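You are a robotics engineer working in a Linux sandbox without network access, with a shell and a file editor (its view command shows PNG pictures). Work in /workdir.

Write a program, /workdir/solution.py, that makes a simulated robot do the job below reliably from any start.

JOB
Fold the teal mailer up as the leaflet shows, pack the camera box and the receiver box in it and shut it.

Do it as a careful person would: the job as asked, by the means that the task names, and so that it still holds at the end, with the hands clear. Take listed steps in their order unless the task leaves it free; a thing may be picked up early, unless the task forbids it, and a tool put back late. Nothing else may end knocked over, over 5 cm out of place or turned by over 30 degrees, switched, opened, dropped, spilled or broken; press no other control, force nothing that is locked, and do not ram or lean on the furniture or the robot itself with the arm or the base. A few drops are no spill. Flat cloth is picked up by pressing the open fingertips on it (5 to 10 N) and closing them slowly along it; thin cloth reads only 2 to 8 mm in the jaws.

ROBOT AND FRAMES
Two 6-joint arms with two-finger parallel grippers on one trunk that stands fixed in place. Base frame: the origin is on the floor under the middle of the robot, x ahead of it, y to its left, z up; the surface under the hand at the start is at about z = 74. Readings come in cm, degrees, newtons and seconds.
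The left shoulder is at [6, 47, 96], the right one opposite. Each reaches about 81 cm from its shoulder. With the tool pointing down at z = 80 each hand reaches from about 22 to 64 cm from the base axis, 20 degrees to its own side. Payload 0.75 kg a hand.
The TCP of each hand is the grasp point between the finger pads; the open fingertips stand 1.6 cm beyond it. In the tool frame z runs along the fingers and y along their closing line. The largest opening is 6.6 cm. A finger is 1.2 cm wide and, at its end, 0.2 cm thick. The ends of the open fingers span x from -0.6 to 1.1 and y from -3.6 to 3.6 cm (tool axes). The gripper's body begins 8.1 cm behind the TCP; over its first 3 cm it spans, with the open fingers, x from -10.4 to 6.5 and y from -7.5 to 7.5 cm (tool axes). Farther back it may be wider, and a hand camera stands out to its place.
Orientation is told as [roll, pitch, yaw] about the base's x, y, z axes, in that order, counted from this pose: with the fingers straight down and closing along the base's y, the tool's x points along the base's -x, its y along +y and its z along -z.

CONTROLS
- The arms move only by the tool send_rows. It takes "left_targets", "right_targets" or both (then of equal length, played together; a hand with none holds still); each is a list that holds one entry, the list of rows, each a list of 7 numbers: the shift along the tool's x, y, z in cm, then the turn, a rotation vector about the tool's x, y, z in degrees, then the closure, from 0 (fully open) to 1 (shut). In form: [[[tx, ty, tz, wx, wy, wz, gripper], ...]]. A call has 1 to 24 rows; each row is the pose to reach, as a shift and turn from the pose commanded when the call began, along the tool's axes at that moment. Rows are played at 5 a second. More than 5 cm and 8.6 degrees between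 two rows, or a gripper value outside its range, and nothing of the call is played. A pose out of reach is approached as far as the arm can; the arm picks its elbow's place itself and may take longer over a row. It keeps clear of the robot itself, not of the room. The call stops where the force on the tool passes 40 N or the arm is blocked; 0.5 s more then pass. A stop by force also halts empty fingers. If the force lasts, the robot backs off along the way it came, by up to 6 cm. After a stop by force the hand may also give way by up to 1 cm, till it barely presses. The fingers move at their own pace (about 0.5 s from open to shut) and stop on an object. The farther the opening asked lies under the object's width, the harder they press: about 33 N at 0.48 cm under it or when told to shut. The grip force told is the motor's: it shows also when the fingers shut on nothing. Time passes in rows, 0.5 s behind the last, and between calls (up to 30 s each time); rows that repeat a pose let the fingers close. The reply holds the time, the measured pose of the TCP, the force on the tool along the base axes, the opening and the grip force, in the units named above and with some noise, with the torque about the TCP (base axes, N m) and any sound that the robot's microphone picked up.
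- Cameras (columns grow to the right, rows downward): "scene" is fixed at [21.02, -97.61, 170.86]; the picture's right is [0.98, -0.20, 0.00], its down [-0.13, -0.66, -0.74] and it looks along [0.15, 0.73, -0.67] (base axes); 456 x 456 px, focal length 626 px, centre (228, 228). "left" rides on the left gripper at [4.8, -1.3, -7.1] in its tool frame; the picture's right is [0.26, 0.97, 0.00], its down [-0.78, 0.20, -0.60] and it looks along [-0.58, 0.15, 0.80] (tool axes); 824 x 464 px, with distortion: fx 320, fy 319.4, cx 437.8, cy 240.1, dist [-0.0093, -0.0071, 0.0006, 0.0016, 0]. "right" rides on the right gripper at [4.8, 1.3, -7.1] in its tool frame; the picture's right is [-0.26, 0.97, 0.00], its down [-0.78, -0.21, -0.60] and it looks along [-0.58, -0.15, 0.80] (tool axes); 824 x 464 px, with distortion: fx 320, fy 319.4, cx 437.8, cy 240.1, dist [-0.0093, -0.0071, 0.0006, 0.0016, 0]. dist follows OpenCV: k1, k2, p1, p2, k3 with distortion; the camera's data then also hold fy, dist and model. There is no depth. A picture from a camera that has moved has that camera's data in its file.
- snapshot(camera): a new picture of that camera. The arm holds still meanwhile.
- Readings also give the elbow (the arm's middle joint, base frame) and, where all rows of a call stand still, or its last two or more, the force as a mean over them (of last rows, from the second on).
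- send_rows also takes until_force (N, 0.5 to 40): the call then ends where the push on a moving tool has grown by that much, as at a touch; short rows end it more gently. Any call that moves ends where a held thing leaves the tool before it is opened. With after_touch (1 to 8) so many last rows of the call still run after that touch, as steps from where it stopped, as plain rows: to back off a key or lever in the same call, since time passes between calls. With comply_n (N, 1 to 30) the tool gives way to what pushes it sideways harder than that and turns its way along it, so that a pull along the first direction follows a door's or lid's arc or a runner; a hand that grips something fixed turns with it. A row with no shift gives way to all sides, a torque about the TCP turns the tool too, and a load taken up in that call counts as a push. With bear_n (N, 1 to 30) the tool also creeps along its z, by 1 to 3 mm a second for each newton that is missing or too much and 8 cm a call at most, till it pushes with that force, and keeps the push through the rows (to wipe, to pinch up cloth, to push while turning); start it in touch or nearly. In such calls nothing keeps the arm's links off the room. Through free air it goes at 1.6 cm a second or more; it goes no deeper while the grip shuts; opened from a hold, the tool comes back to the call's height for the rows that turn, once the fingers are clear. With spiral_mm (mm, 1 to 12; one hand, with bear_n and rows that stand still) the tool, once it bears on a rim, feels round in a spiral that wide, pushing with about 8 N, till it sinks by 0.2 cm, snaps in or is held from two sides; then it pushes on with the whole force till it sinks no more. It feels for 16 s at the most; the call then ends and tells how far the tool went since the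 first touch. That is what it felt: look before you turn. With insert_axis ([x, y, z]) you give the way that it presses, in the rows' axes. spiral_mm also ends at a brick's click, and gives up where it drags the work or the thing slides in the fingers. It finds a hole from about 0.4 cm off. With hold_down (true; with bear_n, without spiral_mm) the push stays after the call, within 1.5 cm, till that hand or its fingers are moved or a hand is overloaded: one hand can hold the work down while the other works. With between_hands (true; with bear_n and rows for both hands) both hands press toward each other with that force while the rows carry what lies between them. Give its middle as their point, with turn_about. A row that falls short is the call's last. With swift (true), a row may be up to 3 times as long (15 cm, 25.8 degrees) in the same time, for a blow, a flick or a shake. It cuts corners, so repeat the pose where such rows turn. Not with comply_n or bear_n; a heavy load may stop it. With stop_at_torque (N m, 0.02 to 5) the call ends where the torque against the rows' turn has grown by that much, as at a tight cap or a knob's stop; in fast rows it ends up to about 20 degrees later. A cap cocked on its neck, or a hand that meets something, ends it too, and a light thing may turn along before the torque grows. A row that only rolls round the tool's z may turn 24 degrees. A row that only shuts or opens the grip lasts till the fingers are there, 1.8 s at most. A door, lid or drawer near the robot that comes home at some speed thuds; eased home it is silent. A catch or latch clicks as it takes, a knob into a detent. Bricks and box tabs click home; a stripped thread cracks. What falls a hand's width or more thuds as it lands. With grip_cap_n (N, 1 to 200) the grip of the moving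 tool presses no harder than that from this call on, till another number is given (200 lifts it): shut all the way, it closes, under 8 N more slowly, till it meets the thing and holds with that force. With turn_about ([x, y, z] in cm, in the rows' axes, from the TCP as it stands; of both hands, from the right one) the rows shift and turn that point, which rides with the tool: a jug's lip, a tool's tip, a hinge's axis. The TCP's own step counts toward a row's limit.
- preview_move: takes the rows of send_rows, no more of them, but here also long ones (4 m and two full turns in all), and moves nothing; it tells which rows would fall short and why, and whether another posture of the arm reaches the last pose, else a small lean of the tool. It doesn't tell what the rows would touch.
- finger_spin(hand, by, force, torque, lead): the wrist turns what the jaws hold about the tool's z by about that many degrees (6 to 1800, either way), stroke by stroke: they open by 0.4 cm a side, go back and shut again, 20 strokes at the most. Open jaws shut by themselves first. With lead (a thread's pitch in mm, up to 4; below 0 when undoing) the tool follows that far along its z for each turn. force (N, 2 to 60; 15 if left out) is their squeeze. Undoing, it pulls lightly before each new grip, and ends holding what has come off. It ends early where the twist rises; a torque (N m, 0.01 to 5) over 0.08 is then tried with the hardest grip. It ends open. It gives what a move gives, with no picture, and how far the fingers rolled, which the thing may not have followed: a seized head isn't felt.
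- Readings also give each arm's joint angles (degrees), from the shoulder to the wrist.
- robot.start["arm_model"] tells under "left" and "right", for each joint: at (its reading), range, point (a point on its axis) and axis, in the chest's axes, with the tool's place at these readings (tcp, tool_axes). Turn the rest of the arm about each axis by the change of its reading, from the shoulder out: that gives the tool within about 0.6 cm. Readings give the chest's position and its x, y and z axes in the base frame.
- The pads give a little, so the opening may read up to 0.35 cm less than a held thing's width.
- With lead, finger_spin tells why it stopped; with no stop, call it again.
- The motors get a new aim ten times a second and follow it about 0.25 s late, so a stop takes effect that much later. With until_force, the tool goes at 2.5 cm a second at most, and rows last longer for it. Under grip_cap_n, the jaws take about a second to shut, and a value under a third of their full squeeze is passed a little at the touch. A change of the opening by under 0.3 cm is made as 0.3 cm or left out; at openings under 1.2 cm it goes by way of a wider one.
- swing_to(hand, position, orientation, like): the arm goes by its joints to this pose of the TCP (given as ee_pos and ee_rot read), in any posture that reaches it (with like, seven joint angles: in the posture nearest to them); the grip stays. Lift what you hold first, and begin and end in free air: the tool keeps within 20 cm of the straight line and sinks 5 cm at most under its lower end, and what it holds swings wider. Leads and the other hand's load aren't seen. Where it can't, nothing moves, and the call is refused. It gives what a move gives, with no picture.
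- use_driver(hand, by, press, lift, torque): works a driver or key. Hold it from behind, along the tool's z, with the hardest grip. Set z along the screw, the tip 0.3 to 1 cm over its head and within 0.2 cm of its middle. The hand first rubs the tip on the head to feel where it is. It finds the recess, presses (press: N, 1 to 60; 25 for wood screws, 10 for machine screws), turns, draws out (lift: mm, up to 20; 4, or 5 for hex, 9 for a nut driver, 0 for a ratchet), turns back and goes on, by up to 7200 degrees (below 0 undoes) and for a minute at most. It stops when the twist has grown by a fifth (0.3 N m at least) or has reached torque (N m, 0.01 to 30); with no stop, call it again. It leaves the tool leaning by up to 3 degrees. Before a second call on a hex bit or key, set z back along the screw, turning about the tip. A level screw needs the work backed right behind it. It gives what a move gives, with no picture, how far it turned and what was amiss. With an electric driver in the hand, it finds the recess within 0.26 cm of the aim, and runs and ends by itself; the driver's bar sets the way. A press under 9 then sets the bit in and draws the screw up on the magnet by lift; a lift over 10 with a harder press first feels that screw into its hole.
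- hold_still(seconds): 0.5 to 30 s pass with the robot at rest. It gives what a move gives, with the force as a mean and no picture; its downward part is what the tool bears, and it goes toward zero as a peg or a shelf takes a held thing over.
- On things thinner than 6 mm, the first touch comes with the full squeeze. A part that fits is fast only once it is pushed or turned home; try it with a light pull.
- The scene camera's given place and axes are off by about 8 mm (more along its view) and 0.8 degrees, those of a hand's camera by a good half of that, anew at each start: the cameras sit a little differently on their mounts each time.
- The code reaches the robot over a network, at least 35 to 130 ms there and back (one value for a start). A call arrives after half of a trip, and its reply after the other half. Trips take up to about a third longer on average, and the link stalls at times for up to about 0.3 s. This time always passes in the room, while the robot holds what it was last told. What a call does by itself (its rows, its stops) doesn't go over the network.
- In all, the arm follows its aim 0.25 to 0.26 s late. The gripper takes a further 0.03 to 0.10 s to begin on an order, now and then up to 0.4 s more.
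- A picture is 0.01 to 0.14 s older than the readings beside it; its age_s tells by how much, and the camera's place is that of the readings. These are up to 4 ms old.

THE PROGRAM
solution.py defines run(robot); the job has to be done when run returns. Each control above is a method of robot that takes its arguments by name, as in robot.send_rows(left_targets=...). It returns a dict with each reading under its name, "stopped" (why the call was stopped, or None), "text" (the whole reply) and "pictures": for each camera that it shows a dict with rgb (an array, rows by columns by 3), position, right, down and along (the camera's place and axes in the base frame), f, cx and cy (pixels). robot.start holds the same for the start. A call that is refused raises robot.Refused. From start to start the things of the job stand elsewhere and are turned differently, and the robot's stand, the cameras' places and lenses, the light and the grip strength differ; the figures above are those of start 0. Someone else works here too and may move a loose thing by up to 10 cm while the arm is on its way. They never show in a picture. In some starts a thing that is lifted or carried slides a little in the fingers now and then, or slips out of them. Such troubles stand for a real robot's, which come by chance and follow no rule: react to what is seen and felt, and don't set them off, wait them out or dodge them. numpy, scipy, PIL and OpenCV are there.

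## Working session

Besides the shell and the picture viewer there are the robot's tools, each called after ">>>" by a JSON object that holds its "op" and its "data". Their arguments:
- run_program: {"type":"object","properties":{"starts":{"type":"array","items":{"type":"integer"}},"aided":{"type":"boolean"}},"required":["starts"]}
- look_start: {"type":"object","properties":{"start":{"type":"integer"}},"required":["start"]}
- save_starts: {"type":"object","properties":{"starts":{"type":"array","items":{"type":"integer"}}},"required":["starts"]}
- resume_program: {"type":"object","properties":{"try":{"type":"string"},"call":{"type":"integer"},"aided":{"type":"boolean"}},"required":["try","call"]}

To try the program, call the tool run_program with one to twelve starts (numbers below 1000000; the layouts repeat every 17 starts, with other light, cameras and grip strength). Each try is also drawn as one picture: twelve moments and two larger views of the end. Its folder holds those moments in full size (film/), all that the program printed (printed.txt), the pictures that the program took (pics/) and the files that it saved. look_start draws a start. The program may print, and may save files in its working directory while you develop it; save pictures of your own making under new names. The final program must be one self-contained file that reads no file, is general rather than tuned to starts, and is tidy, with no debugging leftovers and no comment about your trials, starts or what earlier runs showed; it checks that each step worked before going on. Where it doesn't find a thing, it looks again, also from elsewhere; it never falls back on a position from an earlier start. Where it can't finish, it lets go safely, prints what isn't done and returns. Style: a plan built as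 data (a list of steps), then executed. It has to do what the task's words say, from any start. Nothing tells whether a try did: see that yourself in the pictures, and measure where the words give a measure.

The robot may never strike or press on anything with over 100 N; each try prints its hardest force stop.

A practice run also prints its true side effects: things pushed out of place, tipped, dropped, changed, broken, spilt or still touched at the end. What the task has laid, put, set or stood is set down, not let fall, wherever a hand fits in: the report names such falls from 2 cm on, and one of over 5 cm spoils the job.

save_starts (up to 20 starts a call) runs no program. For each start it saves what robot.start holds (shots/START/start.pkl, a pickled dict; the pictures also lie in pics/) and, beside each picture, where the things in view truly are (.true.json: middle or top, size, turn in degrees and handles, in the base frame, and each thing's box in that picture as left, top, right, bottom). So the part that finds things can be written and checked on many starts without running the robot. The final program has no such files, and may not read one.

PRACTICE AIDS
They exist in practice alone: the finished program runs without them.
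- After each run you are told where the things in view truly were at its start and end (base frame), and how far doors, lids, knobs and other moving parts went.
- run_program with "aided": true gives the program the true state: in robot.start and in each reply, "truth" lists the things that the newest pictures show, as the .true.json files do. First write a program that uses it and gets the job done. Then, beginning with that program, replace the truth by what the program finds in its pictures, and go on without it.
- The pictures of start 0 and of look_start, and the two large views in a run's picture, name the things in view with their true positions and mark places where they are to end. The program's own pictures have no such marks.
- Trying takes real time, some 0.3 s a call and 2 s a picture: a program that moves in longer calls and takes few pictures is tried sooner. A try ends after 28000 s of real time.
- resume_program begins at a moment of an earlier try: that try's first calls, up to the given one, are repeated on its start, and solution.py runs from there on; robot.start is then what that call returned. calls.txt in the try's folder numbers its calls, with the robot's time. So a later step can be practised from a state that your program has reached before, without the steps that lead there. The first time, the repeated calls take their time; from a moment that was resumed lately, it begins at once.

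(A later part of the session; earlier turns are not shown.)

>>> {"op": "run_program", "data": {"starts": [0,1,2,4,6,9,10,11,12,13,14,15], "aided": true}}

```text
start 0: the program ran to its end; ended at 217 s after 146 calls; force stops 0; side effects: none; picture: runs/101_start0/film.png
truly, at the start (base frame, cm): teal mailer middle [32.1, -4.8, 74.1], turned -106.0 degrees; camera box middle [30.7, 27.0, 75.0], turned -41.0 degrees; teal mailer inside top [32.5, -5.0, 74.3], turned -106.0 degrees; receiver box middle [35.9, -34.8, 74.9], turned 179.0 degrees; teal mailer left outer wall middle [35.6, 7.2, 74.1], turned to -0.0 degrees (shut 90.0, open 0.0); teal mailer left wall top middle [36.6, 10.5, 74.1], turned to 0.0 degrees (shut 90.0, open 0.0); teal mailer left inner wall middle [37.5, 13.8, 74.1], turned to 0.0 degrees (shut 90.0, open 0.0); teal mailer left front ear middle [27.0, 8.6, 74.1], turned to -0.0 degrees (shut 90.0, open 0.0); teal mailer left back ear middle [43.7, 3.8, 74.1], turned to 0.0 degrees (shut 90.0, open 0.0); teal mailer front wall middle [23.7, -2.4, 74.1], turned to 0.0 degrees (shut 90.0, open 0.0); teal mailer back wall middle [40.6, -7.3, 74.1], turned to -0.0 degrees (shut 90.0, open 0.0); teal mailer left lid wing middle [51.8, 0.4, 74.1], turned to 0.0 degrees (shut 90.0, open 0.0); teal mailer lid middle [48.9, -9.7, 74.1], turned to -0.0 degrees (shut 90.0, open 0.0); teal mailer right back ear middle [37.3, -18.3, 74.1], turned to 0.0 degrees (shut 90.0, open 0.0); teal mailer right inner wall middle [26.7, -23.5, 74.1], turned to 0.0 degrees (shut 90.0, open 0.0); teal mailer right wall top middle [27.7, -20.2, 74.1], turned to 0.0 degrees (shut 90.0, open 0.0)
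truly, at the end (base frame, cm): teal mailer middle [30.9, -0.3, 74.1], turned -97.0 degrees; teal mailer inside top [31.3, -0.4, 74.3], turned -97.0 degrees; receiver box middle [36.0, -43.2, 74.9], turned 180.0 degrees; teal mailer right inner wall middle [28.6, -19.6, 74.2], turned to 0.0 degrees (shut 90.0, open 0.0); teal mailer right wall top middle [29.0, -16.2, 74.2], turned to 0.0 degrees (shut 90.0, open 0.0); teal mailer left inner wall middle [33.2, 19.0, 74.2], turned to -0.0 degrees (shut 90.0, open 0.0); teal mailer right outer wall middle [29.4, -12.7, 74.2], turned to 0.1 degrees (shut 90.0, open 0.0); teal mailer left wall top middle [32.8, 15.6, 74.2], turned to -0.0 degrees (shut 90.0, open 0.0); teal mailer left outer wall middle [32.4, 12.1, 74.2], turned to 0.2 degrees (shut 90.0, open 0.0); teal mailer left front ear middle [23.6, 12.1, 74.2], turned to 0.0 degrees (shut 90.0, open 0.0); teal mailer right back ear middle [38.2, -12.7, 74.2], turned to 0.1 degrees (shut 90.0, open 0.0); teal mailer right front ear middle [21.0, -10.7, 74.2], turned to 0.0 degrees (shut 90.0, open 0.0); teal mailer left back ear middle [40.9, 10.1, 74.2], turned to 0.0 degrees (shut 90.0, open 0.0); teal mailer right lid wing middle [47.0, -12.8, 74.2], turned to 0.0 degrees (shut 90.0, open 0.0); teal mailer front wall middle [22.2, 0.7, 74.2], turned to 0.2 degrees (shut 90.0, open 0.0); teal mailer back wall middle [39.7, -1.3, 74.2], turned to 0.0 degrees (shut 90.0, open 0.0)
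truly, parts that move: teal mailer left outer wall turns from 90 (shut) to 0 (open) degrees: -0 at the start, -0 to 0.3 on the way, 0.2 at the end; teal mailer left wall top turns from 90 (shut) to 0 (open) degrees: 0 at the start, 0 to 0 on the way, -0 at the end; teal mailer left inner wall turns from 90 (shut) to 0 (open) degrees: 0 at the start, 0 to 0 on the way, -0 at the end; teal mailer left front ear turns from 90 (shut) to 0 (open) degrees: -0 at the start, -0 to -0 on the way, 0 at the end; teal mailer left back ear turns from 90 (shut) to 0 (open) degrees: 0 at the start, 0 to 0 on the way, 0 at the end; teal mailer front wall turns from 90 (shut) to 0 (open) degrees: 0 at the start, 0 to 0.2 on the way, 0.2 at the end; teal mailer back wall turns from 90 (shut) to 0 (open) degrees: -0 at the start, -0 to -0 on the way, 0 at the end; teal mailer left lid wing turns from 90 (shut) to 0 (open) degrees: 0 at the start, 0 to 0 on the way, 0 at the end

start 1: the program ran to its end; ended at 216 s after 144 calls; force stops 0; side effects: none; picture: runs/101_start1/film.png
truly, at the start (base frame, cm): teal mailer middle [30.7, -8.3, 74.1], turned -118.0 degrees; camera box middle [30.3, 29.0, 75.0], turned -140.0 degrees; teal mailer inside top [31.1, -8.5, 74.3], turned -118.0 degrees; receiver box middle [34.1, -37.2, 74.9], turned 47.0 degrees; teal mailer right back ear middle [33.1, -22.5, 74.1], turned to 0.0 degrees (shut 90.0, open 0.0); teal mailer right lid wing middle [41.3, -25.7, 74.1], turned to 0.0 degrees (shut 90.0, open 0.0); teal mailer left outer wall middle [36.5, 2.8, 74.1], turned to -0.0 degrees (shut 90.0, open 0.0); teal mailer left wall top middle [38.1, 5.9, 74.1], turned to 0.0 degrees (shut 90.0, open 0.0); teal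 mailer right outer wall middle [24.9, -19.4, 74.1], turned to -0.0 degrees (shut 90.0, open 0.0); teal mailer back wall middle [38.5, -12.3, 74.1], turned to -0.0 degrees (shut 90.0, open 0.0); teal mailer right wall top middle [23.3, -22.5, 74.1], turned to 0.0 degrees (shut 90.0, open 0.0); teal mailer left front ear middle [28.3, 5.9, 74.1], turned to -0.0 degrees (shut 90.0, open 0.0); teal mailer left inner wall middle [39.7, 8.9, 74.1], turned to 0.0 degrees (shut 90.0, open 0.0); teal mailer lid middle [46.2, -16.3, 74.1], turned to -0.0 degrees (shut 90.0, open 0.0); teal mailer right inner wall middle [21.7, -25.5, 74.1], turned to 0.0 degrees (shut 90.0, open 0.0); teal mailer left back ear middle [43.7, -2.1, 74.1], turned to 0.0 degrees (shut 90.0, open 0.0)
truly, at the end (base frame, cm): teal mailer middle [31.0, -0.4, 74.1], turned -106.0 degrees; camera box middle [35.5, 43.4, 75.0], turned -179.0 degrees; teal mailer inside top [31.4, -0.5, 74.3], turned -106.0 degrees; receiver box middle [35.9, -42.8, 74.9], turned -2.0 degrees; teal mailer right inner wall middle [25.7, -19.1, 74.2], turned to 0.0 degrees (shut 90.0, open 0.0); teal mailer right wall top middle [26.6, -15.8, 74.2], turned to 0.0 degrees (shut 90.0, open 0.0); teal mailer right outer wall middle [27.6, -12.4, 74.2], turned to 0.0 degrees (shut 90.0, open 0.0); teal mailer left inner wall middle [36.4, 18.3, 74.2], turned to -0.0 degrees (shut 90.0, open 0.0); teal mailer right back ear middle [36.2, -13.8, 74.2], turned to 0.1 degrees (shut 90.0, open 0.0); teal mailer left front ear middle [25.9, 13.0, 74.2], turned to 0.0 degrees (shut 90.0, open 0.0); teal mailer left wall top middle [35.4, 15.0, 74.2], turned to -0.0 degrees (shut 90.0, open 0.0); teal mailer left outer wall middle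 [34.5, 11.6, 74.2], turned to 0.2 degrees (shut 90.0, open 0.0); teal mailer right front ear middle [19.6, -9.1, 74.2], turned to 0.0 degrees (shut 90.0, open 0.0); teal mailer right lid wing middle [45.0, -15.3, 74.2], turned to 0.2 degrees (shut 90.0, open 0.0); teal mailer left back ear middle [42.5, 8.3, 74.2], turned to 0.1 degrees (shut 90.0, open 0.0); teal mailer back wall middle [39.5, -2.8, 74.2], turned to 0.0 degrees (shut 90.0, open 0.0)
truly, parts that move: teal mailer right back ear turns from 90 (shut) to 0 (open) degrees: 0 at the start, 0 to 0.1 on the way, 0.1 at the end; teal mailer right lid wing turns from 90 (shut) to 0 (open) degrees: 0 at the start, 0 to 0.2 on the way, 0.2 at the end; teal mailer left outer wall turns from 90 (shut) to 0 (open) degrees: -0 at the start, -0 to 0.4 on the way, 0.2 at the end; teal mailer left wall top turns from 90 (shut) to 0 (open) degrees: 0 at the start, 0 to 0 on the way, -0 at the end; teal mailer right outer wall turns from 90 (shut) to 0 (open) degrees: -0 at the start, -0 to -0 on the way, 0 at the end; teal mailer back wall turns from 90 (shut) to 0 (open) degrees: -0 at the start, -0 to -0 on the way, 0 at the end; teal mailer right wall top turns from 90 (shut) to 0 (open) degrees: 0 at the start, 0 to 0 on the way, 0 at the end; teal mailer left front ear turns from 90 (shut) to 0 (open) degrees: -0 at the start, -0 to -0 on the way, 0 at the end

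start 2: the program ran to its end; ended at 228 s after 146 calls; force stops 0; side effects: none; picture: runs/101_start2/film.png
truly, at the start (base frame, cm): teal mailer middle [29.5, -1.4, 74.1], turned -60.0 degrees; camera box middle [29.9, 28.6, 75.0], turned 31.0 degrees; teal mailer inside top [29.9, -1.2, 74.3], turned -60.0 degrees; receiver box middle [27.3, -28.2, 74.9], turned 94.0 degrees; teal mailer right wall top middle [37.4, -15.3, 74.1], turned to 0.0 degrees (shut 90.0, open 0.0); teal mailer right inner wall middle [39.1, -18.3, 74.1], turned to 0.0 degrees (shut 90.0, open 0.0); teal mailer right outer wall middle [35.7, -12.3, 74.1], turned to -0.0 degrees (shut 90.0, open 0.0); teal mailer right back ear middle [42.7, -7.1, 74.1], turned to 0.0 degrees (shut 90.0, open 0.0); teal mailer right front ear middle [27.7, -15.7, 74.1], turned to -0.0 degrees (shut 90.0, open 0.0); teal mailer right lid wing middle [49.9, -1.9, 74.1], turned to 0.0 degrees (shut 90.0, open 0.0); teal mailer back wall middle [37.2, 2.9, 74.1], turned to -0.0 degrees (shut 90.0, open 0.0); teal mailer front wall middle [21.9, -5.8, 74.1], turned to 0.0 degrees (shut 90.0, open 0.0); teal mailer left back ear middle [31.3, 12.8, 74.1], turned to 0.0 degrees (shut 90.0, open 0.0); teal mailer left lid wing middle [39.5, 16.4, 74.1], turned to 0.0 degrees (shut 90.0, open 0.0); teal mailer left outer wall middle [23.3, 9.4, 74.1], turned to -0.0 degrees (shut 90.0, open 0.0); teal mailer lid middle [44.7, 7.2, 74.1], turned to -0.0 degrees (shut 90.0, open 0.0)
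truly, at the end (base frame, cm): teal mailer middle [29.2, -1.6, 74.1], turned -62.0 degrees; camera box middle [35.3, 43.4, 75.0], turned -1.0 degrees; teal mailer inside top [29.5, -1.4, 74.3], turned -62.0 degrees; receiver box middle [35.7, -42.9, 74.9], turned -178.0 degrees; teal mailer right front ear middle [27.0, -15.8, 74.2], turned to 0.0 degrees (shut 90.0, open 0.0); teal mailer right wall top middle [36.8, -15.6, 74.2], turned to -0.0 degrees (shut 90.0, open 0.0); teal mailer right inner wall middle [38.4, -18.6, 74.2], turned to -0.0 degrees (shut 90.0, open 0.0); teal mailer left back ear middle [31.3, 12.7, 74.2], turned to 0.0 degrees (shut 90.0, open 0.0); teal mailer right outer wall middle [35.1, -12.6, 74.2], turned to 0.0 degrees (shut 90.0, open 0.0); teal mailer left inner wall middle [19.9, 15.5, 74.2], turned to -0.0 degrees (shut 90.0, open 0.0); teal mailer left wall top middle [21.6, 12.5, 74.2], turned to -0.0 degrees (shut 90.0, open 0.0); teal mailer left lid wing middle [39.5, 16.0, 74.2], turned to 0.0 degrees (shut 90.0, open 0.0); teal mailer left outer wall middle [23.2, 9.4, 74.2], turned to 0.1 degrees (shut 90.0, open 0.0); teal mailer front wall middle [21.5, -5.7, 74.2], turned to 0.1 degrees (shut 90.0, open 0.0); teal mailer right back ear middle [42.3, -7.6, 74.2], turned to 0.0 degrees (shut 90.0, open 0.0); teal mailer back wall middle [36.9, 2.6, 74.2], turned to 0.0 degrees (shut 90.0, open 0.0)
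truly, parts that move: teal mailer right wall top turns from 90 (shut) to 0 (open) degrees: 0 at the start, 0 to 0 on the way, -0 at the end; teal mailer right inner wall turns from 90 (shut) to 0 (open) degrees: 0 at the start, 0 to 0 on the way, -0 at the end; teal mailer right outer wall turns from 90 (shut) to 0 (open) degrees: -0 at the start, -0 to -0 on the way, 0 at the end; teal mailer right back ear turns from 90 (shut) to 0 (open) degrees: 0 at the start, 0 to 0 on the way, 0 at the end; teal mailer right front ear turns from 90 (shut) to 0 (open) degrees: -0 at the start, -0 to -0 on the way, 0 at the end; teal mailer right lid wing turns from 90 (shut) to 0 (open) degrees: 0 at the start, 0 to 0 on the way, 0 at the end; teal mailer back wall turns from 90 (shut) to 0 (open) degrees: -0 at the start, -0 to -0 on the way, 0 at the end; teal mailer front wall turns from 90 (shut) to 0 (open) degrees: 0 at the start, 0 to 0.1 on the way, 0.1 at the end

start 4: the program ran to its end; ended at 202 s after 131 calls; force stops 0; side effects: none; picture: runs/101_start4/film.png
truly, at the start (base frame, cm): teal mailer middle [39.2, 18.1, 74.1], turned -53.0 degrees; camera box middle [36.1, 41.1, 75.0], turned 19.0 degrees; teal mailer inside top [39.6, 18.3, 74.3], turned -53.0 degrees; receiver box middle [38.5, -27.2, 74.9], turned 18.0 degrees; teal mailer right front ear middle [39.3, 3.7, 74.1], turned to -0.0 degrees (shut 90.0, open 0.0); teal mailer left back ear middle [39.2, 32.5, 74.1], turned to 0.0 degrees (shut 90.0, open 0.0); teal mailer left lid wing middle [46.8, 37.0, 74.1], turned to 0.0 degrees (shut 90.0, open 0.0); teal mailer front wall middle [32.3, 12.7, 74.1], turned to 0.0 degrees (shut 90.0, open 0.0); teal mailer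 left wall top middle [29.5, 30.8, 74.1], turned to 0.0 degrees (shut 90.0, open 0.0); teal mailer left outer wall middle [31.7, 28.0, 74.1], turned to -0.0 degrees (shut 90.0, open 0.0); teal mailer left inner wall middle [27.5, 33.5, 74.1], turned to 0.0 degrees (shut 90.0, open 0.0); teal mailer lid middle [53.1, 28.6, 74.1], turned to -0.0 degrees (shut 90.0, open 0.0); teal mailer back wall middle [46.2, 23.4, 74.1], turned to -0.0 degrees (shut 90.0, open 0.0); teal mailer right outer wall middle [46.8, 8.1, 74.1], turned to -0.0 degrees (shut 90.0, open 0.0); teal mailer right wall top middle [48.9, 5.3, 74.1], turned to 0.0 degrees (shut 90.0, open 0.0); teal mailer tuck flap middle [59.7, 33.7, 74.1], turned to -0.0 degrees (shut 90.0, open 0.0)
truly, at the end (base frame, cm): teal mailer middle [30.5, -0.4, 74.1], turned -81.0 degrees; teal mailer inside top [30.9, -0.3, 74.3], turned -81.0 degrees; teal mailer left inner wall middle [27.4, 18.8, 74.2], turned to 0.0 degrees (shut 90.0, open 0.0); teal mailer right inner wall middle [33.7, -19.5, 74.2], turned to 0.0 degrees (shut 90.0, open 0.0); teal mailer left wall top middle [28.0, 15.4, 74.2], turned to 0.0 degrees (shut 90.0, open 0.0); teal mailer right wall top middle [33.1, -16.1, 74.2], turned to -0.0 degrees (shut 90.0, open 0.0); teal mailer left outer wall middle [28.5, 12.0, 74.2], turned to 0.0 degrees (shut 90.0, open 0.0); teal mailer right outer wall middle [32.6, -12.7, 74.2], turned to 0.1 degrees (shut 90.0, open 0.0); teal mailer right front ear middle [23.9, -13.1, 74.2], turned to 0.0 degrees (shut 90.0, open 0.0); teal mailer left back ear middle [37.2, 12.4, 74.2], turned to 0.2 degrees (shut 90.0, open 0.0); teal mailer left front ear middle [20.1, 9.6, 74.2], turned to 0.0 degrees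 (shut 90.0, open 0.0); teal mailer right back ear middle [41.0, -10.3, 74.2], turned to 0.0 degrees (shut 90.0, open 0.0); teal mailer left lid wing middle [46.1, 12.9, 74.2], turned to 0.3 degrees (shut 90.0, open 0.0); teal mailer front wall middle [21.9, -1.8, 74.2], turned to 0.2 degrees (shut 90.0, open 0.0); teal mailer back wall middle [39.2, 1.1, 74.2], turned to 0.0 degrees (shut 90.0, open 0.0); teal mailer right lid wing middle [49.5, -7.9, 74.2], turned to 0.0 degrees (shut 90.0, open 0.0)
truly, parts that move: teal mailer right front ear turns from 90 (shut) to 0 (open) degrees: -0 at the start, -0 to -0 on the way, 0 at the end; teal mailer left back ear turns from 90 (shut) to 0 (open) degrees: 0 at the start, 0 to 0.2 on the way, 0.2 at the end; teal mailer left lid wing turns from 90 (shut) to 0 (open) degrees: 0 at the start, 0 to 0.3 on the way, 0.3 at the end; teal mailer front wall turns from 90 (shut) to 0 (open) degrees: 0 at the start, 0 to 0.2 on the way, 0.2 at the end; teal mailer left wall top turns from 90 (shut) to 0 (open) degrees: 0 at the start, 0 to 0 on the way, 0 at the end; teal mailer left outer wall turns from 90 (shut) to 0 (open) degrees: -0 at the start, -0 to 0.2 on the way, 0 at the end; teal mailer left inner wall turns from 90 (shut) to 0 (open) degrees: 0 at the start, 0 to 0 on the way, 0 at the end; teal mailer lid turns from 90 (shut) to 0 (open) degrees: -0 at the start, -0 to -0 on the way, -0 at the end

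start 6: the program ran to its end; ended at 221 s after 147 calls; force stops 0; side effects: none; picture: runs/101_start6/film.png
truly, at the start (base frame, cm): teal mailer middle [33.6, 1.6, 74.1], turned -104.0 degrees; camera box middle [30.4, 32.8, 75.0], turned 107.0 degrees; teal mailer inside top [34.0, 1.5, 74.3], turned -104.0 degrees; receiver box middle [32.2, -37.0, 74.9], turned 0.0 degrees; teal mailer right wall top middle [29.7, -13.9, 74.1], turned to 0.0 degrees (shut 90.0, open 0.0); teal mailer right outer wall middle [30.5, -10.5, 74.1], turned to -0.0 degrees (shut 90.0, open 0.0); teal mailer right inner wall middle [28.8, -17.2, 74.1], turned to 0.0 degrees (shut 90.0, open 0.0); teal mailer right back ear middle [39.2, -11.7, 74.1], turned to 0.0 degrees (shut 90.0, open 0.0); teal mailer right front ear middle [22.4, -7.4, 74.1], turned to -0.0 degrees (shut 90.0, open 0.0); teal mailer left outer wall middle [36.7, 13.7, 74.1], turned to -0.0 degrees (shut 90.0, open 0.0); teal mailer left front ear middle [28.0, 14.9, 74.1], turned to -0.0 degrees (shut 90.0, open 0.0); teal mailer left wall top middle [37.5, 17.1, 74.1], turned to 0.0 degrees (shut 90.0, open 0.0); teal mailer right lid wing middle [48.0, -12.9, 74.1], turned to 0.0 degrees (shut 90.0, open 0.0); teal mailer back wall middle [42.1, -0.6, 74.1], turned to -0.0 degrees (shut 90.0, open 0.0); teal mailer left inner wall middle [38.4, 20.4, 74.1], turned to 0.0 degrees (shut 90.0, open 0.0); teal mailer front wall middle [25.1, 3.8, 74.1], turned to 0.0 degrees (shut 90.0, open 0.0)
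truly, at the end (base frame, cm): teal mailer middle [30.5, 0.8, 74.1], turned -98.0 degrees; camera box middle [36.9, 43.1, 75.0], turned 180.0 degrees; teal mailer inside top [30.9, 0.7, 74.3], turned -98.0 degrees; receiver box middle [36.5, -43.0, 74.9], turned 0.0 degrees; teal mailer right inner wall middle [27.8, -18.4, 74.2], turned to -0.0 degrees (shut 90.0, open 0.0); teal mailer left inner wall middle [33.1, 20.0, 74.2], turned to -0.0 degrees (shut 90.0, open 0.0); teal mailer left wall top middle [32.7, 16.6, 74.2], turned to -0.0 degrees (shut 90.0, open 0.0); teal mailer right wall top middle [28.3, -15.0, 74.2], turned to -0.0 degrees (shut 90.0, open 0.0); teal mailer left outer wall middle [32.2, 13.2, 74.2], turned to 0.0 degrees (shut 90.0, open 0.0); teal mailer right outer wall middle [28.8, -11.6, 74.2], turned to 0.0 degrees (shut 90.0, open 0.0); teal mailer left front ear middle [23.5, 13.4, 74.2], turned to 0.0 degrees (shut 90.0, open 0.0); teal mailer right back ear middle [37.5, -11.8, 74.2], turned to 0.3 degrees (shut 90.0, open 0.0); teal mailer right front ear middle [20.3, -9.4, 74.2], turned to 0.0 degrees (shut 90.0, open 0.0); teal mailer left back ear middle [40.6, 11.0, 74.2], turned to 0.1 degrees (shut 90.0, open 0.0); teal mailer right lid wing middle [46.4, -12.0, 74.2], turned to 0.2 degrees (shut 90.0, open 0.0); teal mailer front wall middle [21.8, 2.0, 74.2], turned to 0.1 degrees (shut 90.0, open 0.0)
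truly, parts that move: teal mailer right wall top turns from 90 (shut) to 0 (open) degrees: 0 at the start, 0 to 0 on the way, -0 at the end; teal mailer right outer wall turns from 90 (shut) to 0 (open) degrees: -0 at the start, -0 to 0.1 on the way, 0 at the end; teal mailer right inner wall turns from 90 (shut) to 0 (open) degrees: 0 at the start, 0 to 0 on the way, -0 at the end; teal mailer right back ear turns from 90 (shut) to 0 (open) degrees: 0 at the start, 0 to 0.3 on the way, 0.3 at the end; teal mailer right front ear turns from 90 (shut) to 0 (open) degrees: -0 at the start, -0 to -0 on the way, 0 at the end; teal mailer left outer wall turns from 90 (shut) to 0 (open) degrees: -0 at the start, -0 to -0 on the way, 0 at the end; teal mailer left front ear turns from 90 (shut) to 0 (open) degrees: -0 at the start, -0 to -0 on the way, 0 at the end; teal mailer left wall top turns from 90 (shut) to 0 (open) degrees: 0 at the start, 0 to 0 on the way, -0 at the end

start 9: the program ran to its end; ended at 230 s after 146 calls; force stops 0; side effects: none; picture: runs/101_start9/film.png
truly, at the start (base frame, cm): teal mailer middle [38.5, -7.4, 74.1], turned -127.0 degrees; camera box middle [35.0, 30.0, 75.0], turned 111.0 degrees; teal mailer inside top [38.9, -7.7, 74.3], turned -127.0 degrees; receiver box middle [41.2, -36.3, 74.9], turned -154.0 degrees; teal mailer left front ear middle [38.4, 7.0, 74.1], turned to -0.0 degrees (shut 90.0, open 0.0); teal mailer front wall middle [31.5, -2.2, 74.1], turned to 0.0 degrees (shut 90.0, open 0.0); teal mailer left outer wall middle [46.0, 2.6, 74.1], turned to -0.0 degrees (shut 90.0, open 0.0); teal mailer right back ear middle [38.6, -21.8, 74.1], turned to 0.0 degrees (shut 90.0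, open 0.0); teal mailer left wall top middle [48.1, 5.4, 74.1], turned to 0.0 degrees (shut 90.0, open 0.0); teal mailer right outer wall middle [31.1, -17.5, 74.1], turned to -0.0 degrees (shut 90.0, open 0.0); teal mailer right wall top middle [29.0, -20.3, 74.1], turned to 0.0 degrees (shut 90.0, open 0.0); teal mailer left inner wall middle [50.1, 8.1, 74.1], turned to 0.0 degrees (shut 90.0, open 0.0); teal mailer right inner wall middle [27.0, -23.0, 74.1], turned to 0.0 degrees (shut 90.0, open 0.0); teal mailer back wall middle [45.6, -12.7, 74.1], turned to -0.0 degrees (shut 90.0, open 0.0); teal mailer right lid wing middle [46.3, -26.3, 74.1], turned to 0.0 degrees (shut 90.0, open 0.0); teal mailer right front ear middle [24.7, -11.5, 74.1], turned to -0.0 degrees (shut 90.0, open 0.0)
truly, at the end (base frame, cm): teal mailer middle [29.7, 0.4, 74.1], turned -98.0 degrees; camera box middle [35.7, 43.1, 75.0], turned 179.0 degrees; teal mailer inside top [30.1, 0.4, 74.3], turned -98.0 degrees; receiver box middle [36.3, -43.1, 74.9], turned 178.0 degrees; teal mailer right inner wall middle [27.1, -18.8, 74.2], turned to -0.0 degrees (shut 90.0, open 0.0); teal mailer left inner wall middle [32.3, 19.7, 74.2], turned to 0.0 degrees (shut 90.0, open 0.0); teal mailer right wall top middle [27.5, -15.4, 74.2], turned to 0.0 degrees (shut 90.0, open 0.0); teal mailer left wall top middle [31.8, 16.3, 74.2], turned to -0.0 degrees (shut 90.0, open 0.0); teal mailer left outer wall middle [31.4, 12.8, 74.2], turned to 0.0 degrees (shut 90.0, open 0.0); teal mailer right outer wall middle [28.0, -11.9, 74.2], turned to 0.0 degrees (shut 90.0, open 0.0); teal mailer left front ear middle [22.6, 13.0, 74.2], turned to 0.0 degrees (shut 90.0, open 0.0); teal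 mailer right back ear middle [36.7, -12.1, 74.2], turned to 0.1 degrees (shut 90.0, open 0.0); teal mailer right front ear middle [19.6, -9.8, 74.2], turned to 0.1 degrees (shut 90.0, open 0.0); teal mailer left back ear middle [39.8, 10.7, 74.2], turned to 0.1 degrees (shut 90.0, open 0.0); teal mailer right lid wing middle [45.6, -12.3, 74.2], turned to 0.2 degrees (shut 90.0, open 0.0); teal mailer front wall middle [21.0, 1.6, 74.2], turned to 0.3 degrees (shut 90.0, open 0.0)
truly, parts that move: teal mailer left front ear turns from 90 (shut) to 0 (open) degrees: -0 at the start, -0 to -0 on the way, 0 at the end; teal mailer front wall turns from 90 (shut) to 0 (open) degrees: 0 at the start, 0 to 0.3 on the way, 0.3 at the end; teal mailer left outer wall turns from 90 (shut) to 0 (open) degrees: -0 at the start, -0 to 0.4 on the way, 0 at the end; teal mailer right back ear turns from 90 (shut) to 0 (open) degrees: 0 at the start, 0 to 0.1 on the way, 0.1 at the end; teal mailer left wall top turns from 90 (shut) to 0 (open) degrees: 0 at the start, 0 to 0 on the way, -0 at the end; teal mailer right outer wall turns from 90 (shut) to 0 (open) degrees: -0 at the start, -0 to -0 on the way, 0 at the end; teal mailer right wall top turns from 90 (shut) to 0 (open) degrees: 0 at the start, 0 to 0 on the way, 0 at the end; teal mailer left inner wall turns from 90 (shut) to 0 (open) degrees: 0 at the start, 0 to 0 on the way, 0 at the end

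start 10: the program ran to its end; ended at 211 s after 127 calls; force stops 1, the hardest at 40 N; side effects: none; picture: runs/101_start10/film.png
truly, at the start (base frame, cm): teal mailer middle [41.2, 12.8, 74.1], turned -63.0 degrees; camera box middle [34.0, 41.5, 75.0], turned 169.0 degrees; teal mailer inside top [41.5, 12.9, 74.3], turned -63.0 degrees; receiver box middle [36.0, -25.4, 74.9], turned -67.0 degrees; teal mailer right front ear middle [38.7, -1.4, 74.1], turned to -0.0 degrees (shut 90.0, open 0.0); teal mailer left back ear middle [43.7, 26.9, 74.1], turned to 0.0 degrees (shut 90.0, open 0.0); teal mailer left lid wing middle [52.0, 30.1, 74.1], turned to 0.0 degrees (shut 90.0, open 0.0); teal mailer front wall middle [33.4, 8.8, 74.1], turned to 0.0 degrees (shut 90.0, open 0.0); teal mailer left inner wall middle [32.4, 30.1, 74.1], turned to 0.0 degrees (shut 90.0, open 0.0); teal mailer left wall top middle [33.9, 27.0, 74.1], turned to 0.0 degrees (shut 90.0, open 0.0); teal mailer left outer wall middle [35.5, 23.9, 74.1], turned to -0.0 degrees (shut 90.0, open 0.0); teal mailer right outer wall middle [46.8, 1.6, 74.1], turned to -0.0 degrees (shut 90.0, open 0.0); teal mailer right wall top middle [48.4, -1.5, 74.1], turned to 0.0 degrees (shut 90.0, open 0.0); teal mailer right inner wall middle [50.0, -4.6, 74.1], turned to 0.0 degrees (shut 90.0, open 0.0); teal mailer left front ear middle [28.2, 19.1, 74.1], turned to -0.0 degrees (shut 90.0, open 0.0); teal mailer lid middle [56.7, 20.7, 74.1], turned to -0.0 degrees (shut 90.0, open 0.0)
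truly, at the end (base frame, cm): teal mailer middle [30.1, 0.4, 74.1], turned -83.0 degrees; teal mailer inside top [30.5, 0.4, 74.3], turned -83.0 degrees; receiver box middle [35.3, -42.7, 74.9], turned 1.0 degrees; teal mailer right inner wall middle [32.4, -18.9, 74.2], turned to 0.0 degrees (shut 90.0, open 0.0); teal mailer left inner wall middle [27.9, 19.7, 74.2], turned to -0.0 degrees (shut 90.0, open 0.0); teal mailer right wall top middle [32.0, -15.5, 74.2], turned to -0.0 degrees (shut 90.0, open 0.0); teal mailer left wall top middle [28.3, 16.2, 74.2], turned to -0.0 degrees (shut 90.0, open 0.0); teal mailer right outer wall middle [31.6, -12.1, 74.2], turned to 0.0 degrees (shut 90.0, open 0.0); teal mailer left outer wall middle [28.7, 12.8, 74.2], turned to 0.0 degrees (shut 90.0, open 0.0); teal mailer right front ear middle [22.8, -12.0, 74.2], turned to 0.0 degrees (shut 90.0, open 0.0); teal mailer left back ear middle [37.4, 12.8, 74.2], turned to 0.1 degrees (shut 90.0, open 0.0); teal mailer left front ear middle [20.2, 10.8, 74.2], turned to 0.1 degrees (shut 90.0, open 0.0); teal mailer right back ear middle [40.1, -10.1, 74.2], turned to 0.0 degrees (shut 90.0, open 0.0); teal mailer left lid wing middle [46.3, 12.8, 74.2], turned to 0.2 degrees (shut 90.0, open 0.0); teal mailer front wall middle [21.4, -0.6, 74.2], turned to 0.2 degrees (shut 90.0, open 0.0); teal mailer back wall middle [38.9, 1.4, 74.2], turned to 0.0 degrees (shut 90.0, open 0.0)
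truly, parts that move: teal mailer right front ear turns from 90 (shut) to 0 (open) degrees: -0 at the start, -0 to -0 on the way, 0 at the end; teal mailer left back ear turns from 90 (shut) to 0 (open) degrees: 0 at the start, 0 to 0.1 on the way, 0.1 at the end; teal mailer left lid wing turns from 90 (shut) to 0 (open) degrees: 0 at the start, 0 to 0.2 on the way, 0.2 at the end; teal mailer front wall turns from 90 (shut) to 0 (open) degrees: 0 at the start, 0 to 0.2 on the way, 0.2 at the end; teal mailer left inner wall turns from 90 (shut) to 0 (open) degrees: 0 at the start, 0 to 0 on the way, -0 at the end; teal mailer left wall top turns from 90 (shut) to 0 (open) degrees: 0 at the start, 0 to 0 on the way, -0 at the end; teal mailer left outer wall turns from 90 (shut) to 0 (open) degrees: -0 at the start, -0 to -0 on the way, 0 at the end; teal mailer right outer wall turns from 90 (shut) to 0 (open) degrees: -0 at the start, -0 to 0.4 on the way, 0 at the end

start 11: the program ran to its end; ended at 231 s after 148 calls; force stops 0; side effects: none; picture: runs/101_start11/film.png
truly, at the start (base frame, cm): teal mailer middle [35.5, 3.8, 74.1], turned -59.0 degrees; camera box middle [33.8, 33.1, 75.0], turned -118.0 degrees; teal mailer inside top [35.9, 4.0, 74.3], turned -59.0 degrees; receiver box middle [32.0, -27.2, 74.9], turned -146.0 degrees; teal mailer left back ear middle [37.1, 18.1, 74.1], turned to 0.0 degrees (shut 90.0, open 0.0); teal mailer right front ear middle [34.0, -10.6, 74.1], turned to -0.0 degrees (shut 90.0, open 0.0); teal mailer right outer wall middle [42.0, -7.0, 74.1], turned to -0.0 degrees (shut 90.0, open 0.0); teal mailer left wall top middle [27.3, 17.5, 74.1], turned to 0.0 degrees (shut 90.0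, open 0.0); teal mailer left inner wall middle [25.6, 20.4, 74.1], turned to 0.0 degrees (shut 90.0, open 0.0); teal mailer left lid wing middle [45.1, 21.8, 74.1], turned to 0.0 degrees (shut 90.0, open 0.0); teal mailer left outer wall middle [29.1, 14.5, 74.1], turned to -0.0 degrees (shut 90.0, open 0.0); teal mailer right wall top middle [43.8, -9.9, 74.1], turned to 0.0 degrees (shut 90.0, open 0.0); teal mailer front wall middle [28.0, -0.7, 74.1], turned to 0.0 degrees (shut 90.0, open 0.0); teal mailer right inner wall middle [45.5, -12.9, 74.1], turned to 0.0 degrees (shut 90.0, open 0.0); teal mailer right back ear middle [48.9, -1.6, 74.1], turned to 0.0 degrees (shut 90.0, open 0.0); teal mailer back wall middle [43.1, 8.3, 74.1], turned to -0.0 degrees (shut 90.0, open 0.0)
truly, at the end (base frame, cm): teal mailer middle [32.0, -0.2, 74.1], turned -78.0 degrees; teal mailer inside top [32.3, -0.1, 74.3], turned -78.0 degrees; receiver box middle [37.1, -43.2, 74.9], turned -179.0 degrees; teal mailer left inner wall middle [27.9, 18.8, 74.2], turned to 0.0 degrees (shut 90.0, open 0.0); teal mailer left wall top middle [28.6, 15.5, 74.2], turned to 0.0 degrees (shut 90.0, open 0.0); teal mailer right inner wall middle [36.0, -19.2, 74.2], turned to -0.0 degrees (shut 90.0, open 0.0); teal mailer right wall top middle [35.3, -15.8, 74.2], turned to -0.0 degrees (shut 90.0, open 0.0); teal mailer left outer wall middle [29.3, 12.1, 74.2], turned to 0.0 degrees (shut 90.0, open 0.0); teal mailer right front ear middle [25.9, -13.2, 74.2], turned to 0.0 degrees (shut 90.0, open 0.0); teal mailer right outer wall middle [34.6, -12.4, 74.2], turned to 0.0 degrees (shut 90.0, open 0.0); teal mailer left back ear middle [38.0, 12.9, 74.2], turned to 0.1 degrees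 (shut 90.0, open 0.0); teal mailer left front ear middle [21.1, 9.3, 74.2], turned to 0.1 degrees (shut 90.0, open 0.0); teal mailer right back ear middle [42.8, -9.6, 74.2], turned to 0.0 degrees (shut 90.0, open 0.0); teal mailer left lid wing middle [46.8, 13.8, 74.2], turned to 0.0 degrees (shut 90.0, open 0.0); teal mailer front wall middle [23.4, -2.0, 74.2], turned to 0.2 degrees (shut 90.0, open 0.0); teal mailer back wall middle [40.6, 1.7, 74.2], turned to 0.0 degrees (shut 90.0, open 0.0)
truly, parts that move: teal mailer left back ear turns from 90 (shut) to 0 (open) degrees: 0 at the start, 0 to 0.1 on the way, 0.1 at the end; teal mailer right front ear turns from 90 (shut) to 0 (open) degrees: -0 at the start, -0 to -0 on the way, 0 at the end; teal mailer right outer wall turns from 90 (shut) to 0 (open) degrees: -0 at the start, -0 to 0.4 on the way, 0 at the end; teal mailer left wall top turns from 90 (shut) to 0 (open) degrees: 0 at the start, 0 to 0 on the way, 0 at the end; teal mailer left inner wall turns from 90 (shut) to 0 (open) degrees: 0 at the start, 0 to 0 on the way, 0 at the end; teal mailer left lid wing turns from 90 (shut) to 0 (open) degrees: 0 at the start, 0 to 0 on the way, 0 at the end; teal mailer left outer wall turns from 90 (shut) to 0 (open) degrees: -0 at the start, -0 to -0 on the way, 0 at the end; teal mailer right wall top turns from 90 (shut) to 0 (open) degrees: 0 at the start, 0 to 0 on the way, -0 at the end

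start 12: the program ran to its end; ended at 230 s after 150 calls; force stops 0; side effects: none; picture: runs/101_start12/film.png
truly, at the start (base frame, cm): teal mailer middle [31.2, -6.6, 74.1], turned -70.0 degrees; camera box middle [39.5, 19.8, 75.0], turned 120.0 degrees; teal mailer inside top [31.6, -6.5, 74.3], turned -70.0 degrees; receiver box middle [31.6, -33.2, 74.9], turned 1.0 degrees; teal mailer left back ear middle [35.5, 7.2, 74.1], turned to 0.0 degrees (shut 90.0, open 0.0); teal mailer left outer wall middle [27.0, 5.2, 74.1], turned to -0.0 degrees (shut 90.0, open 0.0); teal mailer left lid wing middle [44.1, 9.2, 74.1], turned to 0.0 degrees (shut 90.0, open 0.0); teal mailer left wall top middle [25.8, 8.5, 74.1], turned to 0.0 degrees (shut 90.0, open 0.0); teal mailer back wall middle [39.5, -3.6, 74.1], turned to -0.0 degrees (shut 90.0, open 0.0); teal mailer left inner wall middle [24.7, 11.7, 74.1], turned to 0.0 degrees (shut 90.0, open 0.0); teal mailer lid middle [47.7, -0.7, 74.1], turned to -0.0 degrees (shut 90.0, open 0.0); teal mailer right wall top middle [36.6, -21.6, 74.1], turned to 0.0 degrees (shut 90.0, open 0.0); teal mailer right inner wall middle [37.8, -24.9, 74.1], turned to 0.0 degrees (shut 90.0, open 0.0); teal mailer right outer wall middle [35.5, -18.4, 74.1], turned to -0.0 degrees (shut 90.0, open 0.0); teal mailer left front ear middle [19.2, 1.3, 74.1], turned to -0.0 degrees (shut 90.0, open 0.0); teal mailer right front ear middle [27.0, -20.3, 74.1], turned to -0.0 degrees (shut 90.0, open 0.0)
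truly, at the end (base frame, cm): teal mailer middle [30.9, -1.0, 74.1], turned -79.0 degrees; camera box middle [36.8, 43.0, 75.0], turned 180.0 degrees; teal mailer inside top [31.3, -1.0, 74.3], turned -79.0 degrees; receiver box middle [36.2, -43.3, 74.9], turned 0.0 degrees; teal mailer left inner wall middle [27.3, 18.0, 74.2], turned to -0.0 degrees (shut 90.0, open 0.0); teal mailer right inner wall middle [34.5, -20.1, 74.2], turned to 0.0 degrees (shut 90.0, open 0.0); teal mailer right wall top middle [33.9, -16.7, 74.2], turned to 0.0 degrees (shut 90.0, open 0.0); teal mailer left wall top middle [28.0, 14.7, 74.2], turned to -0.0 degrees (shut 90.0, open 0.0); teal mailer right front ear middle [24.6, -13.9, 74.2], turned to 0.0 degrees (shut 90.0, open 0.0); teal mailer right outer wall middle [33.3, -13.3, 74.2], turned to 0.0 degrees (shut 90.0, open 0.0); teal mailer left outer wall middle [28.6, 11.2, 74.2], turned to 0.2 degrees (shut 90.0, open 0.0); teal mailer left back ear middle [37.3, 11.9, 74.2], turned to 0.3 degrees (shut 90.0, open 0.0); teal mailer right back ear middle [41.6, -10.7, 74.2], turned to 0.1 degrees (shut 90.0, open 0.0); teal mailer left front ear middle [20.3, 8.7, 74.2], turned to 0.0 degrees (shut 90.0, open 0.0); teal mailer left lid wing middle [46.2, 12.5, 74.2], turned to 0.3 degrees (shut 90.0, open 0.0); teal mailer front wall middle [22.3, -2.7, 74.2], turned to 0.1 degrees (shut 90.0, open 0.0)
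truly, parts that move: teal mailer left back ear turns from 90 (shut) to 0 (open) degrees: 0 at the start, 0 to 0.3 on the way, 0.3 at the end; teal mailer left outer wall turns from 90 (shut) to 0 (open) degrees: -0 at the start, -0 to 0.5 on the way, 0.2 at the end; teal mailer left lid wing turns from 90 (shut) to 0 (open) degrees: 0 at the start, 0 to 0.3 on the way, 0.3 at the end; teal mailer left wall top turns from 90 (shut) to 0 (open) degrees: 0 at the start, 0 to 0 on the way, -0 at the end; teal mailer back wall turns from 90 (shut) to 0 (open) degrees: -0 at the start, -0 to -0 on the way, 0 at the end; teal mailer left inner wall turns from 90 (shut) to 0 (open) degrees: 0 at the start, 0 to 0 on the way, -0 at the end; teal mailer lid turns from 90 (shut) to 0 (open) degrees: -0 at the start, -0 to -0 on the way, -0 at the end; teal mailer right wall top turns from 90 (shut) to 0 (open) degrees: 0 at the start, 0 to 0 on the way, 0 at the end

start 13: the program ran to its end; ended at 1087 s after 534 calls; force stops 0; side effects: none; picture: runs/101_start13/film.png
truly, at the start (base frame, cm): teal mailer middle [33.6, 6.8, 74.1], turned -89.0 degrees; camera box middle [37.5, 40.2, 75.0], turned 51.0 degrees; teal mailer inside top [34.0, 6.8, 74.3], turned -89.0 degrees; receiver box middle [38.2, -22.7, 74.9], turned 99.0 degrees; teal mailer left wall top middle [33.3, 22.8, 74.1], turned to 0.0 degrees (shut 90.0, open 0.0); teal mailer left inner wall middle [33.2, 26.2, 74.1], turned to 0.0 degrees (shut 90.0, open 0.0); teal mailer left outer wall middle [33.4, 19.3, 74.1], turned to -0.0 degrees (shut 90.0, open 0.0); teal mailer left back ear middle [42.1, 18.5, 74.1], turned to 0.0 degrees (shut 90.0, open 0.0); teal mailer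 right front ear middle [25.2, -4.8, 74.1], turned to -0.0 degrees (shut 90.0, open 0.0); teal mailer right outer wall middle [33.8, -5.7, 74.1], turned to -0.0 degrees (shut 90.0, open 0.0); teal mailer right wall top middle [33.9, -9.2, 74.1], turned to 0.0 degrees (shut 90.0, open 0.0); teal mailer left front ear middle [24.7, 18.2, 74.1], turned to -0.0 degrees (shut 90.0, open 0.0); teal mailer right inner wall middle [34.0, -12.6, 74.1], turned to 0.0 degrees (shut 90.0, open 0.0); teal mailer front wall middle [24.8, 6.7, 74.1], turned to 0.0 degrees (shut 90.0, open 0.0); teal mailer right back ear middle [42.5, -4.5, 74.1], turned to 0.0 degrees (shut 90.0, open 0.0); teal mailer left lid wing middle [50.9, 17.7, 74.1], turned to 0.0 degrees (shut 90.0, open 0.0)
truly, at the end (base frame, cm): teal mailer right wall top middle [41.3, -9.5, 80.4], turned to 91.6 degrees (shut 90.0, open 0.0); teal mailer left wall top middle [40.5, 8.6, 80.4], turned to 93.6 degrees (shut 90.0, open 0.0); teal mailer right lid wing middle [41.4, -8.7, 77.9], turned to 89.0 degrees (shut 90.0, open 0.0); teal mailer right outer wall middle [41.3, -9.8, 77.3], turned to 89.6 degrees (shut 90.0, open 0.0); teal mailer right inner wall middle [41.3, -9.1, 77.3], turned to 87.8 degrees (shut 90.0, open 0.0); teal mailer left lid wing middle [40.6, 7.8, 77.9], turned to 88.8 degrees (shut 90.0, open 0.0); teal mailer left outer wall middle [40.5, 8.9, 77.3], turned to 89.6 degrees (shut 90.0, open 0.0); teal mailer left inner wall middle [40.5, 8.2, 77.3], turned to 85.9 degrees (shut 90.0, open 0.0); teal mailer lid middle [40.9, -0.4, 80.2], turned to 91.5 degrees (shut 90.0, open 0.0); teal mailer front wall middle [35.2, -0.7, 77.3], turned to 89.3 degrees (shut 90.0, open 0.0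); teal mailer tuck flap middle [35.5, -0.7, 77.2], turned to 88.1 degrees (shut 90.0, open 0.0); teal mailer back wall middle [46.5, -0.2, 77.3], turned to 90.9 degrees (shut 90.0, open 0.0)
truly, parts that move: teal mailer left wall top turns from 90 (shut) to 0 (open) degrees: 0 at the start, -1.6 to 94.4 on the way, 93.6 at the end; teal mailer left inner wall turns from 90 (shut) to 0 (open) degrees: 0 at the start, 0 to 104 on the way, 85.9 at the end; teal mailer left outer wall turns from 90 (shut) to 0 (open) degrees: -0 at the start, -0.5 to 91.6 on the way, 89.6 at the end; teal mailer left back ear turns from 90 (shut) to 0 (open) degrees: 0 at the start, -75.4 to 140.3 on the way, 89.5 at the end; teal mailer right front ear turns from 90 (shut) to 0 (open) degrees: -0 at the start, -39.4 to 141.4 on the way, 89.5 at the end; teal mailer right outer wall turns from 90 (shut) to 0 (open) degrees: -0 at the start, -15.2 to 90.4 on the way, 89.6 at the end; teal mailer right wall top turns from 90 (shut) to 0 (open) degrees: 0 at the start, -1.3 to 98.9 on the way, 91.6 at the end; teal mailer left front ear turns from 90 (shut) to 0 (open) degrees: -0 at the start, -47.6 to 140.1 on the way, 89.5 at the end

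start 14: the program ran to its end; ended at 215 s after 134 calls; force stops 0; side effects: none; picture: runs/101_start14/film.png
truly, at the start (base frame, cm): teal mailer middle [31.6, 2.2, 74.1], turned -128.0 degrees; camera box middle [36.0, 37.3, 75.0], turned 158.0 degrees; teal mailer inside top [31.9, 1.9, 74.3], turned -128.0 degrees; receiver box middle [36.6, -32.0, 74.9], turned -101.0 degrees; teal mailer left front ear middle [31.9, 16.6, 74.1], turned to -0.0 degrees (shut 90.0, open 0.0); teal mailer left wall top middle [41.5, 14.8, 74.1], turned to 0.0 degrees (shut 90.0, open 0.0); teal mailer left inner wall middle [43.6, 17.5, 74.1], turned to 0.0 degrees (shut 90.0, open 0.0); teal mailer left outer wall middle [39.3, 12.0, 74.1], turned to -0.0 degrees (shut 90.0, open 0.0); teal mailer right outer wall middle [23.9, -7.7, 74.1], turned to -0.0 degrees (shut 90.0, open 0.0); teal mailer right back ear middle [31.4, -12.2, 74.1], turned to 0.0 degrees (shut 90.0, open 0.0); teal mailer right wall top middle [21.8, -10.4, 74.1], turned to 0.0 degrees (shut 90.0, open 0.0); teal mailer right inner wall middle [19.7, -13.1, 74.1], turned to 0.0 degrees (shut 90.0, open 0.0); teal mailer front wall middle [24.7, 7.6, 74.1], turned to 0.0 degrees (shut 90.0, open 0.0); teal mailer right front ear middle [17.7, -1.5, 74.1], turned to -0.0 degrees (shut 90.0, open 0.0); teal mailer back wall middle [38.6, -3.2, 74.1], turned to -0.0 degrees (shut 90.0, open 0.0); teal mailer left back ear middle [45.5, 5.9, 74.1], turned to 0.0 degrees (shut 90.0, open 0.0)
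truly, at the end (base frame, cm): teal mailer middle [29.1, 1.9, 74.1], turned -120.0 degrees; camera box middle [36.3, 42.8, 75.0], turned -178.0 degrees; teal mailer inside top [29.4, 1.7, 74.3], turned -120.0 degrees; teal mailer back wall middle [36.7, -2.6, 74.2], turned to 0.0 degrees (shut 90.0, open 0.0); teal mailer left outer wall middle [35.4, 12.7, 74.2], turned to 0.0 degrees (shut 90.0, open 0.0); teal mailer front wall middle [21.5, 6.3, 74.2], turned to 0.2 degrees (shut 90.0, open 0.0); teal mailer left back ear middle [42.4, 7.4, 74.2], turned to 0.1 degrees (shut 90.0, open 0.0); teal mailer left front ear middle [27.4, 16.2, 74.2], turned to 0.0 degrees (shut 90.0, open 0.0); teal mailer left wall top middle [37.2, 15.7, 74.2], turned to 0.0 degrees (shut 90.0, open 0.0); teal mailer right outer wall middle [22.8, -8.9, 74.2], turned to 0.1 degrees (shut 90.0, open 0.0); teal mailer left inner wall middle [38.9, 18.6, 74.2], turned to -0.0 degrees (shut 90.0, open 0.0); teal mailer right back ear middle [30.8, -12.4, 74.2], turned to 0.0 degrees (shut 90.0, open 0.0); teal mailer lid middle [44.1, -6.9, 74.2], turned to -0.0 degrees (shut 90.0, open 0.0); teal mailer right front ear middle [15.8, -3.6, 74.2], turned to 0.0 degrees (shut 90.0, open 0.0); teal mailer left lid wing middle [49.5, 2.1, 74.2], turned to 0.0 degrees (shut 90.0, open 0.0); teal mailer right wall top middle [21.0, -11.9, 74.2], turned to 0.0 degrees (shut 90.0, open 0.0)
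truly, parts that move: teal mailer left front ear turns from 90 (shut) to 0 (open) degrees: -0 at the start, -0 to -0 on the way, 0 at the end; teal mailer left wall top turns from 90 (shut) to 0 (open) degrees: 0 at the start, 0 to 0 on the way, 0 at the end; teal mailer left inner wall turns from 90 (shut) to 0 (open) degrees: 0 at the start, 0 to 0 on the way, -0 at the end; teal mailer left outer wall turns from 90 (shut) to 0 (open) degrees: -0 at the start, -0 to -0 on the way, 0 at the end; teal mailer right outer wall turns from 90 (shut) to 0 (open) degrees: -0 at the start, -0 to 0.2 on the way, 0.1 at the end; teal mailer right back ear turns from 90 (shut) to 0 (open) degrees: 0 at the start, 0 to 0 on the way, 0 at the end; teal mailer right wall top turns from 90 (shut) to 0 (open) degrees: 0 at the start, 0 to 0 on the way, 0 at the end; teal mailer right inner wall turns from 90 (shut) to 0 (open) degrees: 0 at the start, 0 to 0 on the way, 0 at the end

start 15: the program ran to its end; ended at 1085 s after 545 calls; force stops 0; side effects: none; picture: runs/101_start15/film.png
truly, at the start (base frame, cm): teal mailer middle [32.2, 5.6, 74.1], turned -97.0 degrees; camera box middle [37.2, 39.4, 75.0], turned -154.0 degrees; teal mailer inside top [32.6, 5.5, 74.3], turned -97.0 degrees; receiver box middle [29.9, -22.4, 74.9], turned -36.0 degrees; teal mailer right outer wall middle [30.8, -6.8, 74.1], turned to -0.0 degrees (shut 90.0, open 0.0); teal mailer right back ear middle [39.5, -6.9, 74.1], turned to 0.0 degrees (shut 90.0, open 0.0); teal mailer right wall top middle [30.4, -10.3, 74.1], turned to 0.0 degrees (shut 90.0, open 0.0); teal mailer right inner wall middle [30.0, -13.7, 74.1], turned to 0.0 degrees (shut 90.0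, open 0.0); teal mailer right front ear middle [22.3, -4.9, 74.1], turned to -0.0 degrees (shut 90.0, open 0.0); teal mailer back wall middle [41.0, 4.6, 74.1], turned to -0.0 degrees (shut 90.0, open 0.0); teal mailer right lid wing middle [48.4, -6.9, 74.1], turned to 0.0 degrees (shut 90.0, open 0.0); teal mailer front wall middle [23.5, 6.6, 74.1], turned to 0.0 degrees (shut 90.0, open 0.0); teal mailer lid middle [49.6, 3.6, 74.1], turned to -0.0 degrees (shut 90.0, open 0.0); teal mailer left inner wall middle [34.5, 24.9, 74.1], turned to 0.0 degrees (shut 90.0, open 0.0); teal mailer left back ear middle [42.2, 16.0, 74.1], turned to 0.0 degrees (shut 90.0, open 0.0); teal mailer left wall top middle [34.1, 21.4, 74.1], turned to 0.0 degrees (shut 90.0, open 0.0)
truly, at the end (base frame, cm): teal mailer right wall top middle [40.0, -9.8, 80.4], turned to 92.5 degrees (shut 90.0, open 0.0); teal mailer left wall top middle [39.6, 8.2, 80.4], turned to 92.8 degrees (shut 90.0, open 0.0); teal mailer right lid wing middle [40.1, -9.0, 77.9], turned to 89.0 degrees (shut 90.0, open 0.0); teal mailer right outer wall middle [40.0, -10.1, 77.3], turned to 89.6 degrees (shut 90.0, open 0.0); teal mailer left lid wing middle [39.7, 7.5, 77.9], turned to 88.9 degrees (shut 90.0, open 0.0); teal mailer left outer wall middle [39.6, 8.6, 77.3], turned to 89.6 degrees (shut 90.0, open 0.0); teal mailer right inner wall middle [40.0, -9.4, 77.3], turned to 86.9 degrees (shut 90.0, open 0.0); teal mailer left inner wall middle [39.6, 7.9, 77.3], turned to 86.6 degrees (shut 90.0, open 0.0); teal mailer lid middle [39.8, -0.8, 80.2], turned to 91.5 degrees (shut 90.0, open 0.0); teal mailer front wall middle [34.1, -0.9, 77.3], turned to 89.3 degrees (shut 90.0, open 0.0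); teal mailer tuck flap middle [34.4, -0.9, 77.2], turned to 88.1 degrees (shut 90.0, open 0.0); teal mailer back wall middle [45.4, -0.7, 77.3], turned to 90.9 degrees (shut 90.0, open 0.0)
truly, parts that move: teal mailer right outer wall turns from 90 (shut) to 0 (open) degrees: -0 at the start, -16.4 to 90.4 on the way, 89.6 at the end; teal mailer right back ear turns from 90 (shut) to 0 (open) degrees: 0 at the start, -14.3 to 143.4 on the way, 89.5 at the end; teal mailer right wall top turns from 90 (shut) to 0 (open) degrees: 0 at the start, -0.5 to 99.4 on the way, 92.5 at the end; teal mailer right inner wall turns from 90 (shut) to 0 (open) degrees: 0 at the start, 0 to 110.9 on the way, 86.9 at the end; teal mailer right front ear turns from 90 (shut) to 0 (open) degrees: -0 at the start, -35.7 to 140 on the way, 89.5 at the end; teal mailer back wall turns from 90 (shut) to 0 (open) degrees: -0 at the start, -0 to 142.9 on the way, 90.9 at the end; teal mailer right lid wing turns from 90 (shut) to 0 (open) degrees: 0 at the start, 0 to 92.2 on the way, 89 at the end; teal mailer front wall turns from 90 (shut) to 0 (open) degrees: 0 at the start, 0 to 150.2 on the way, 89.3 at the end
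```

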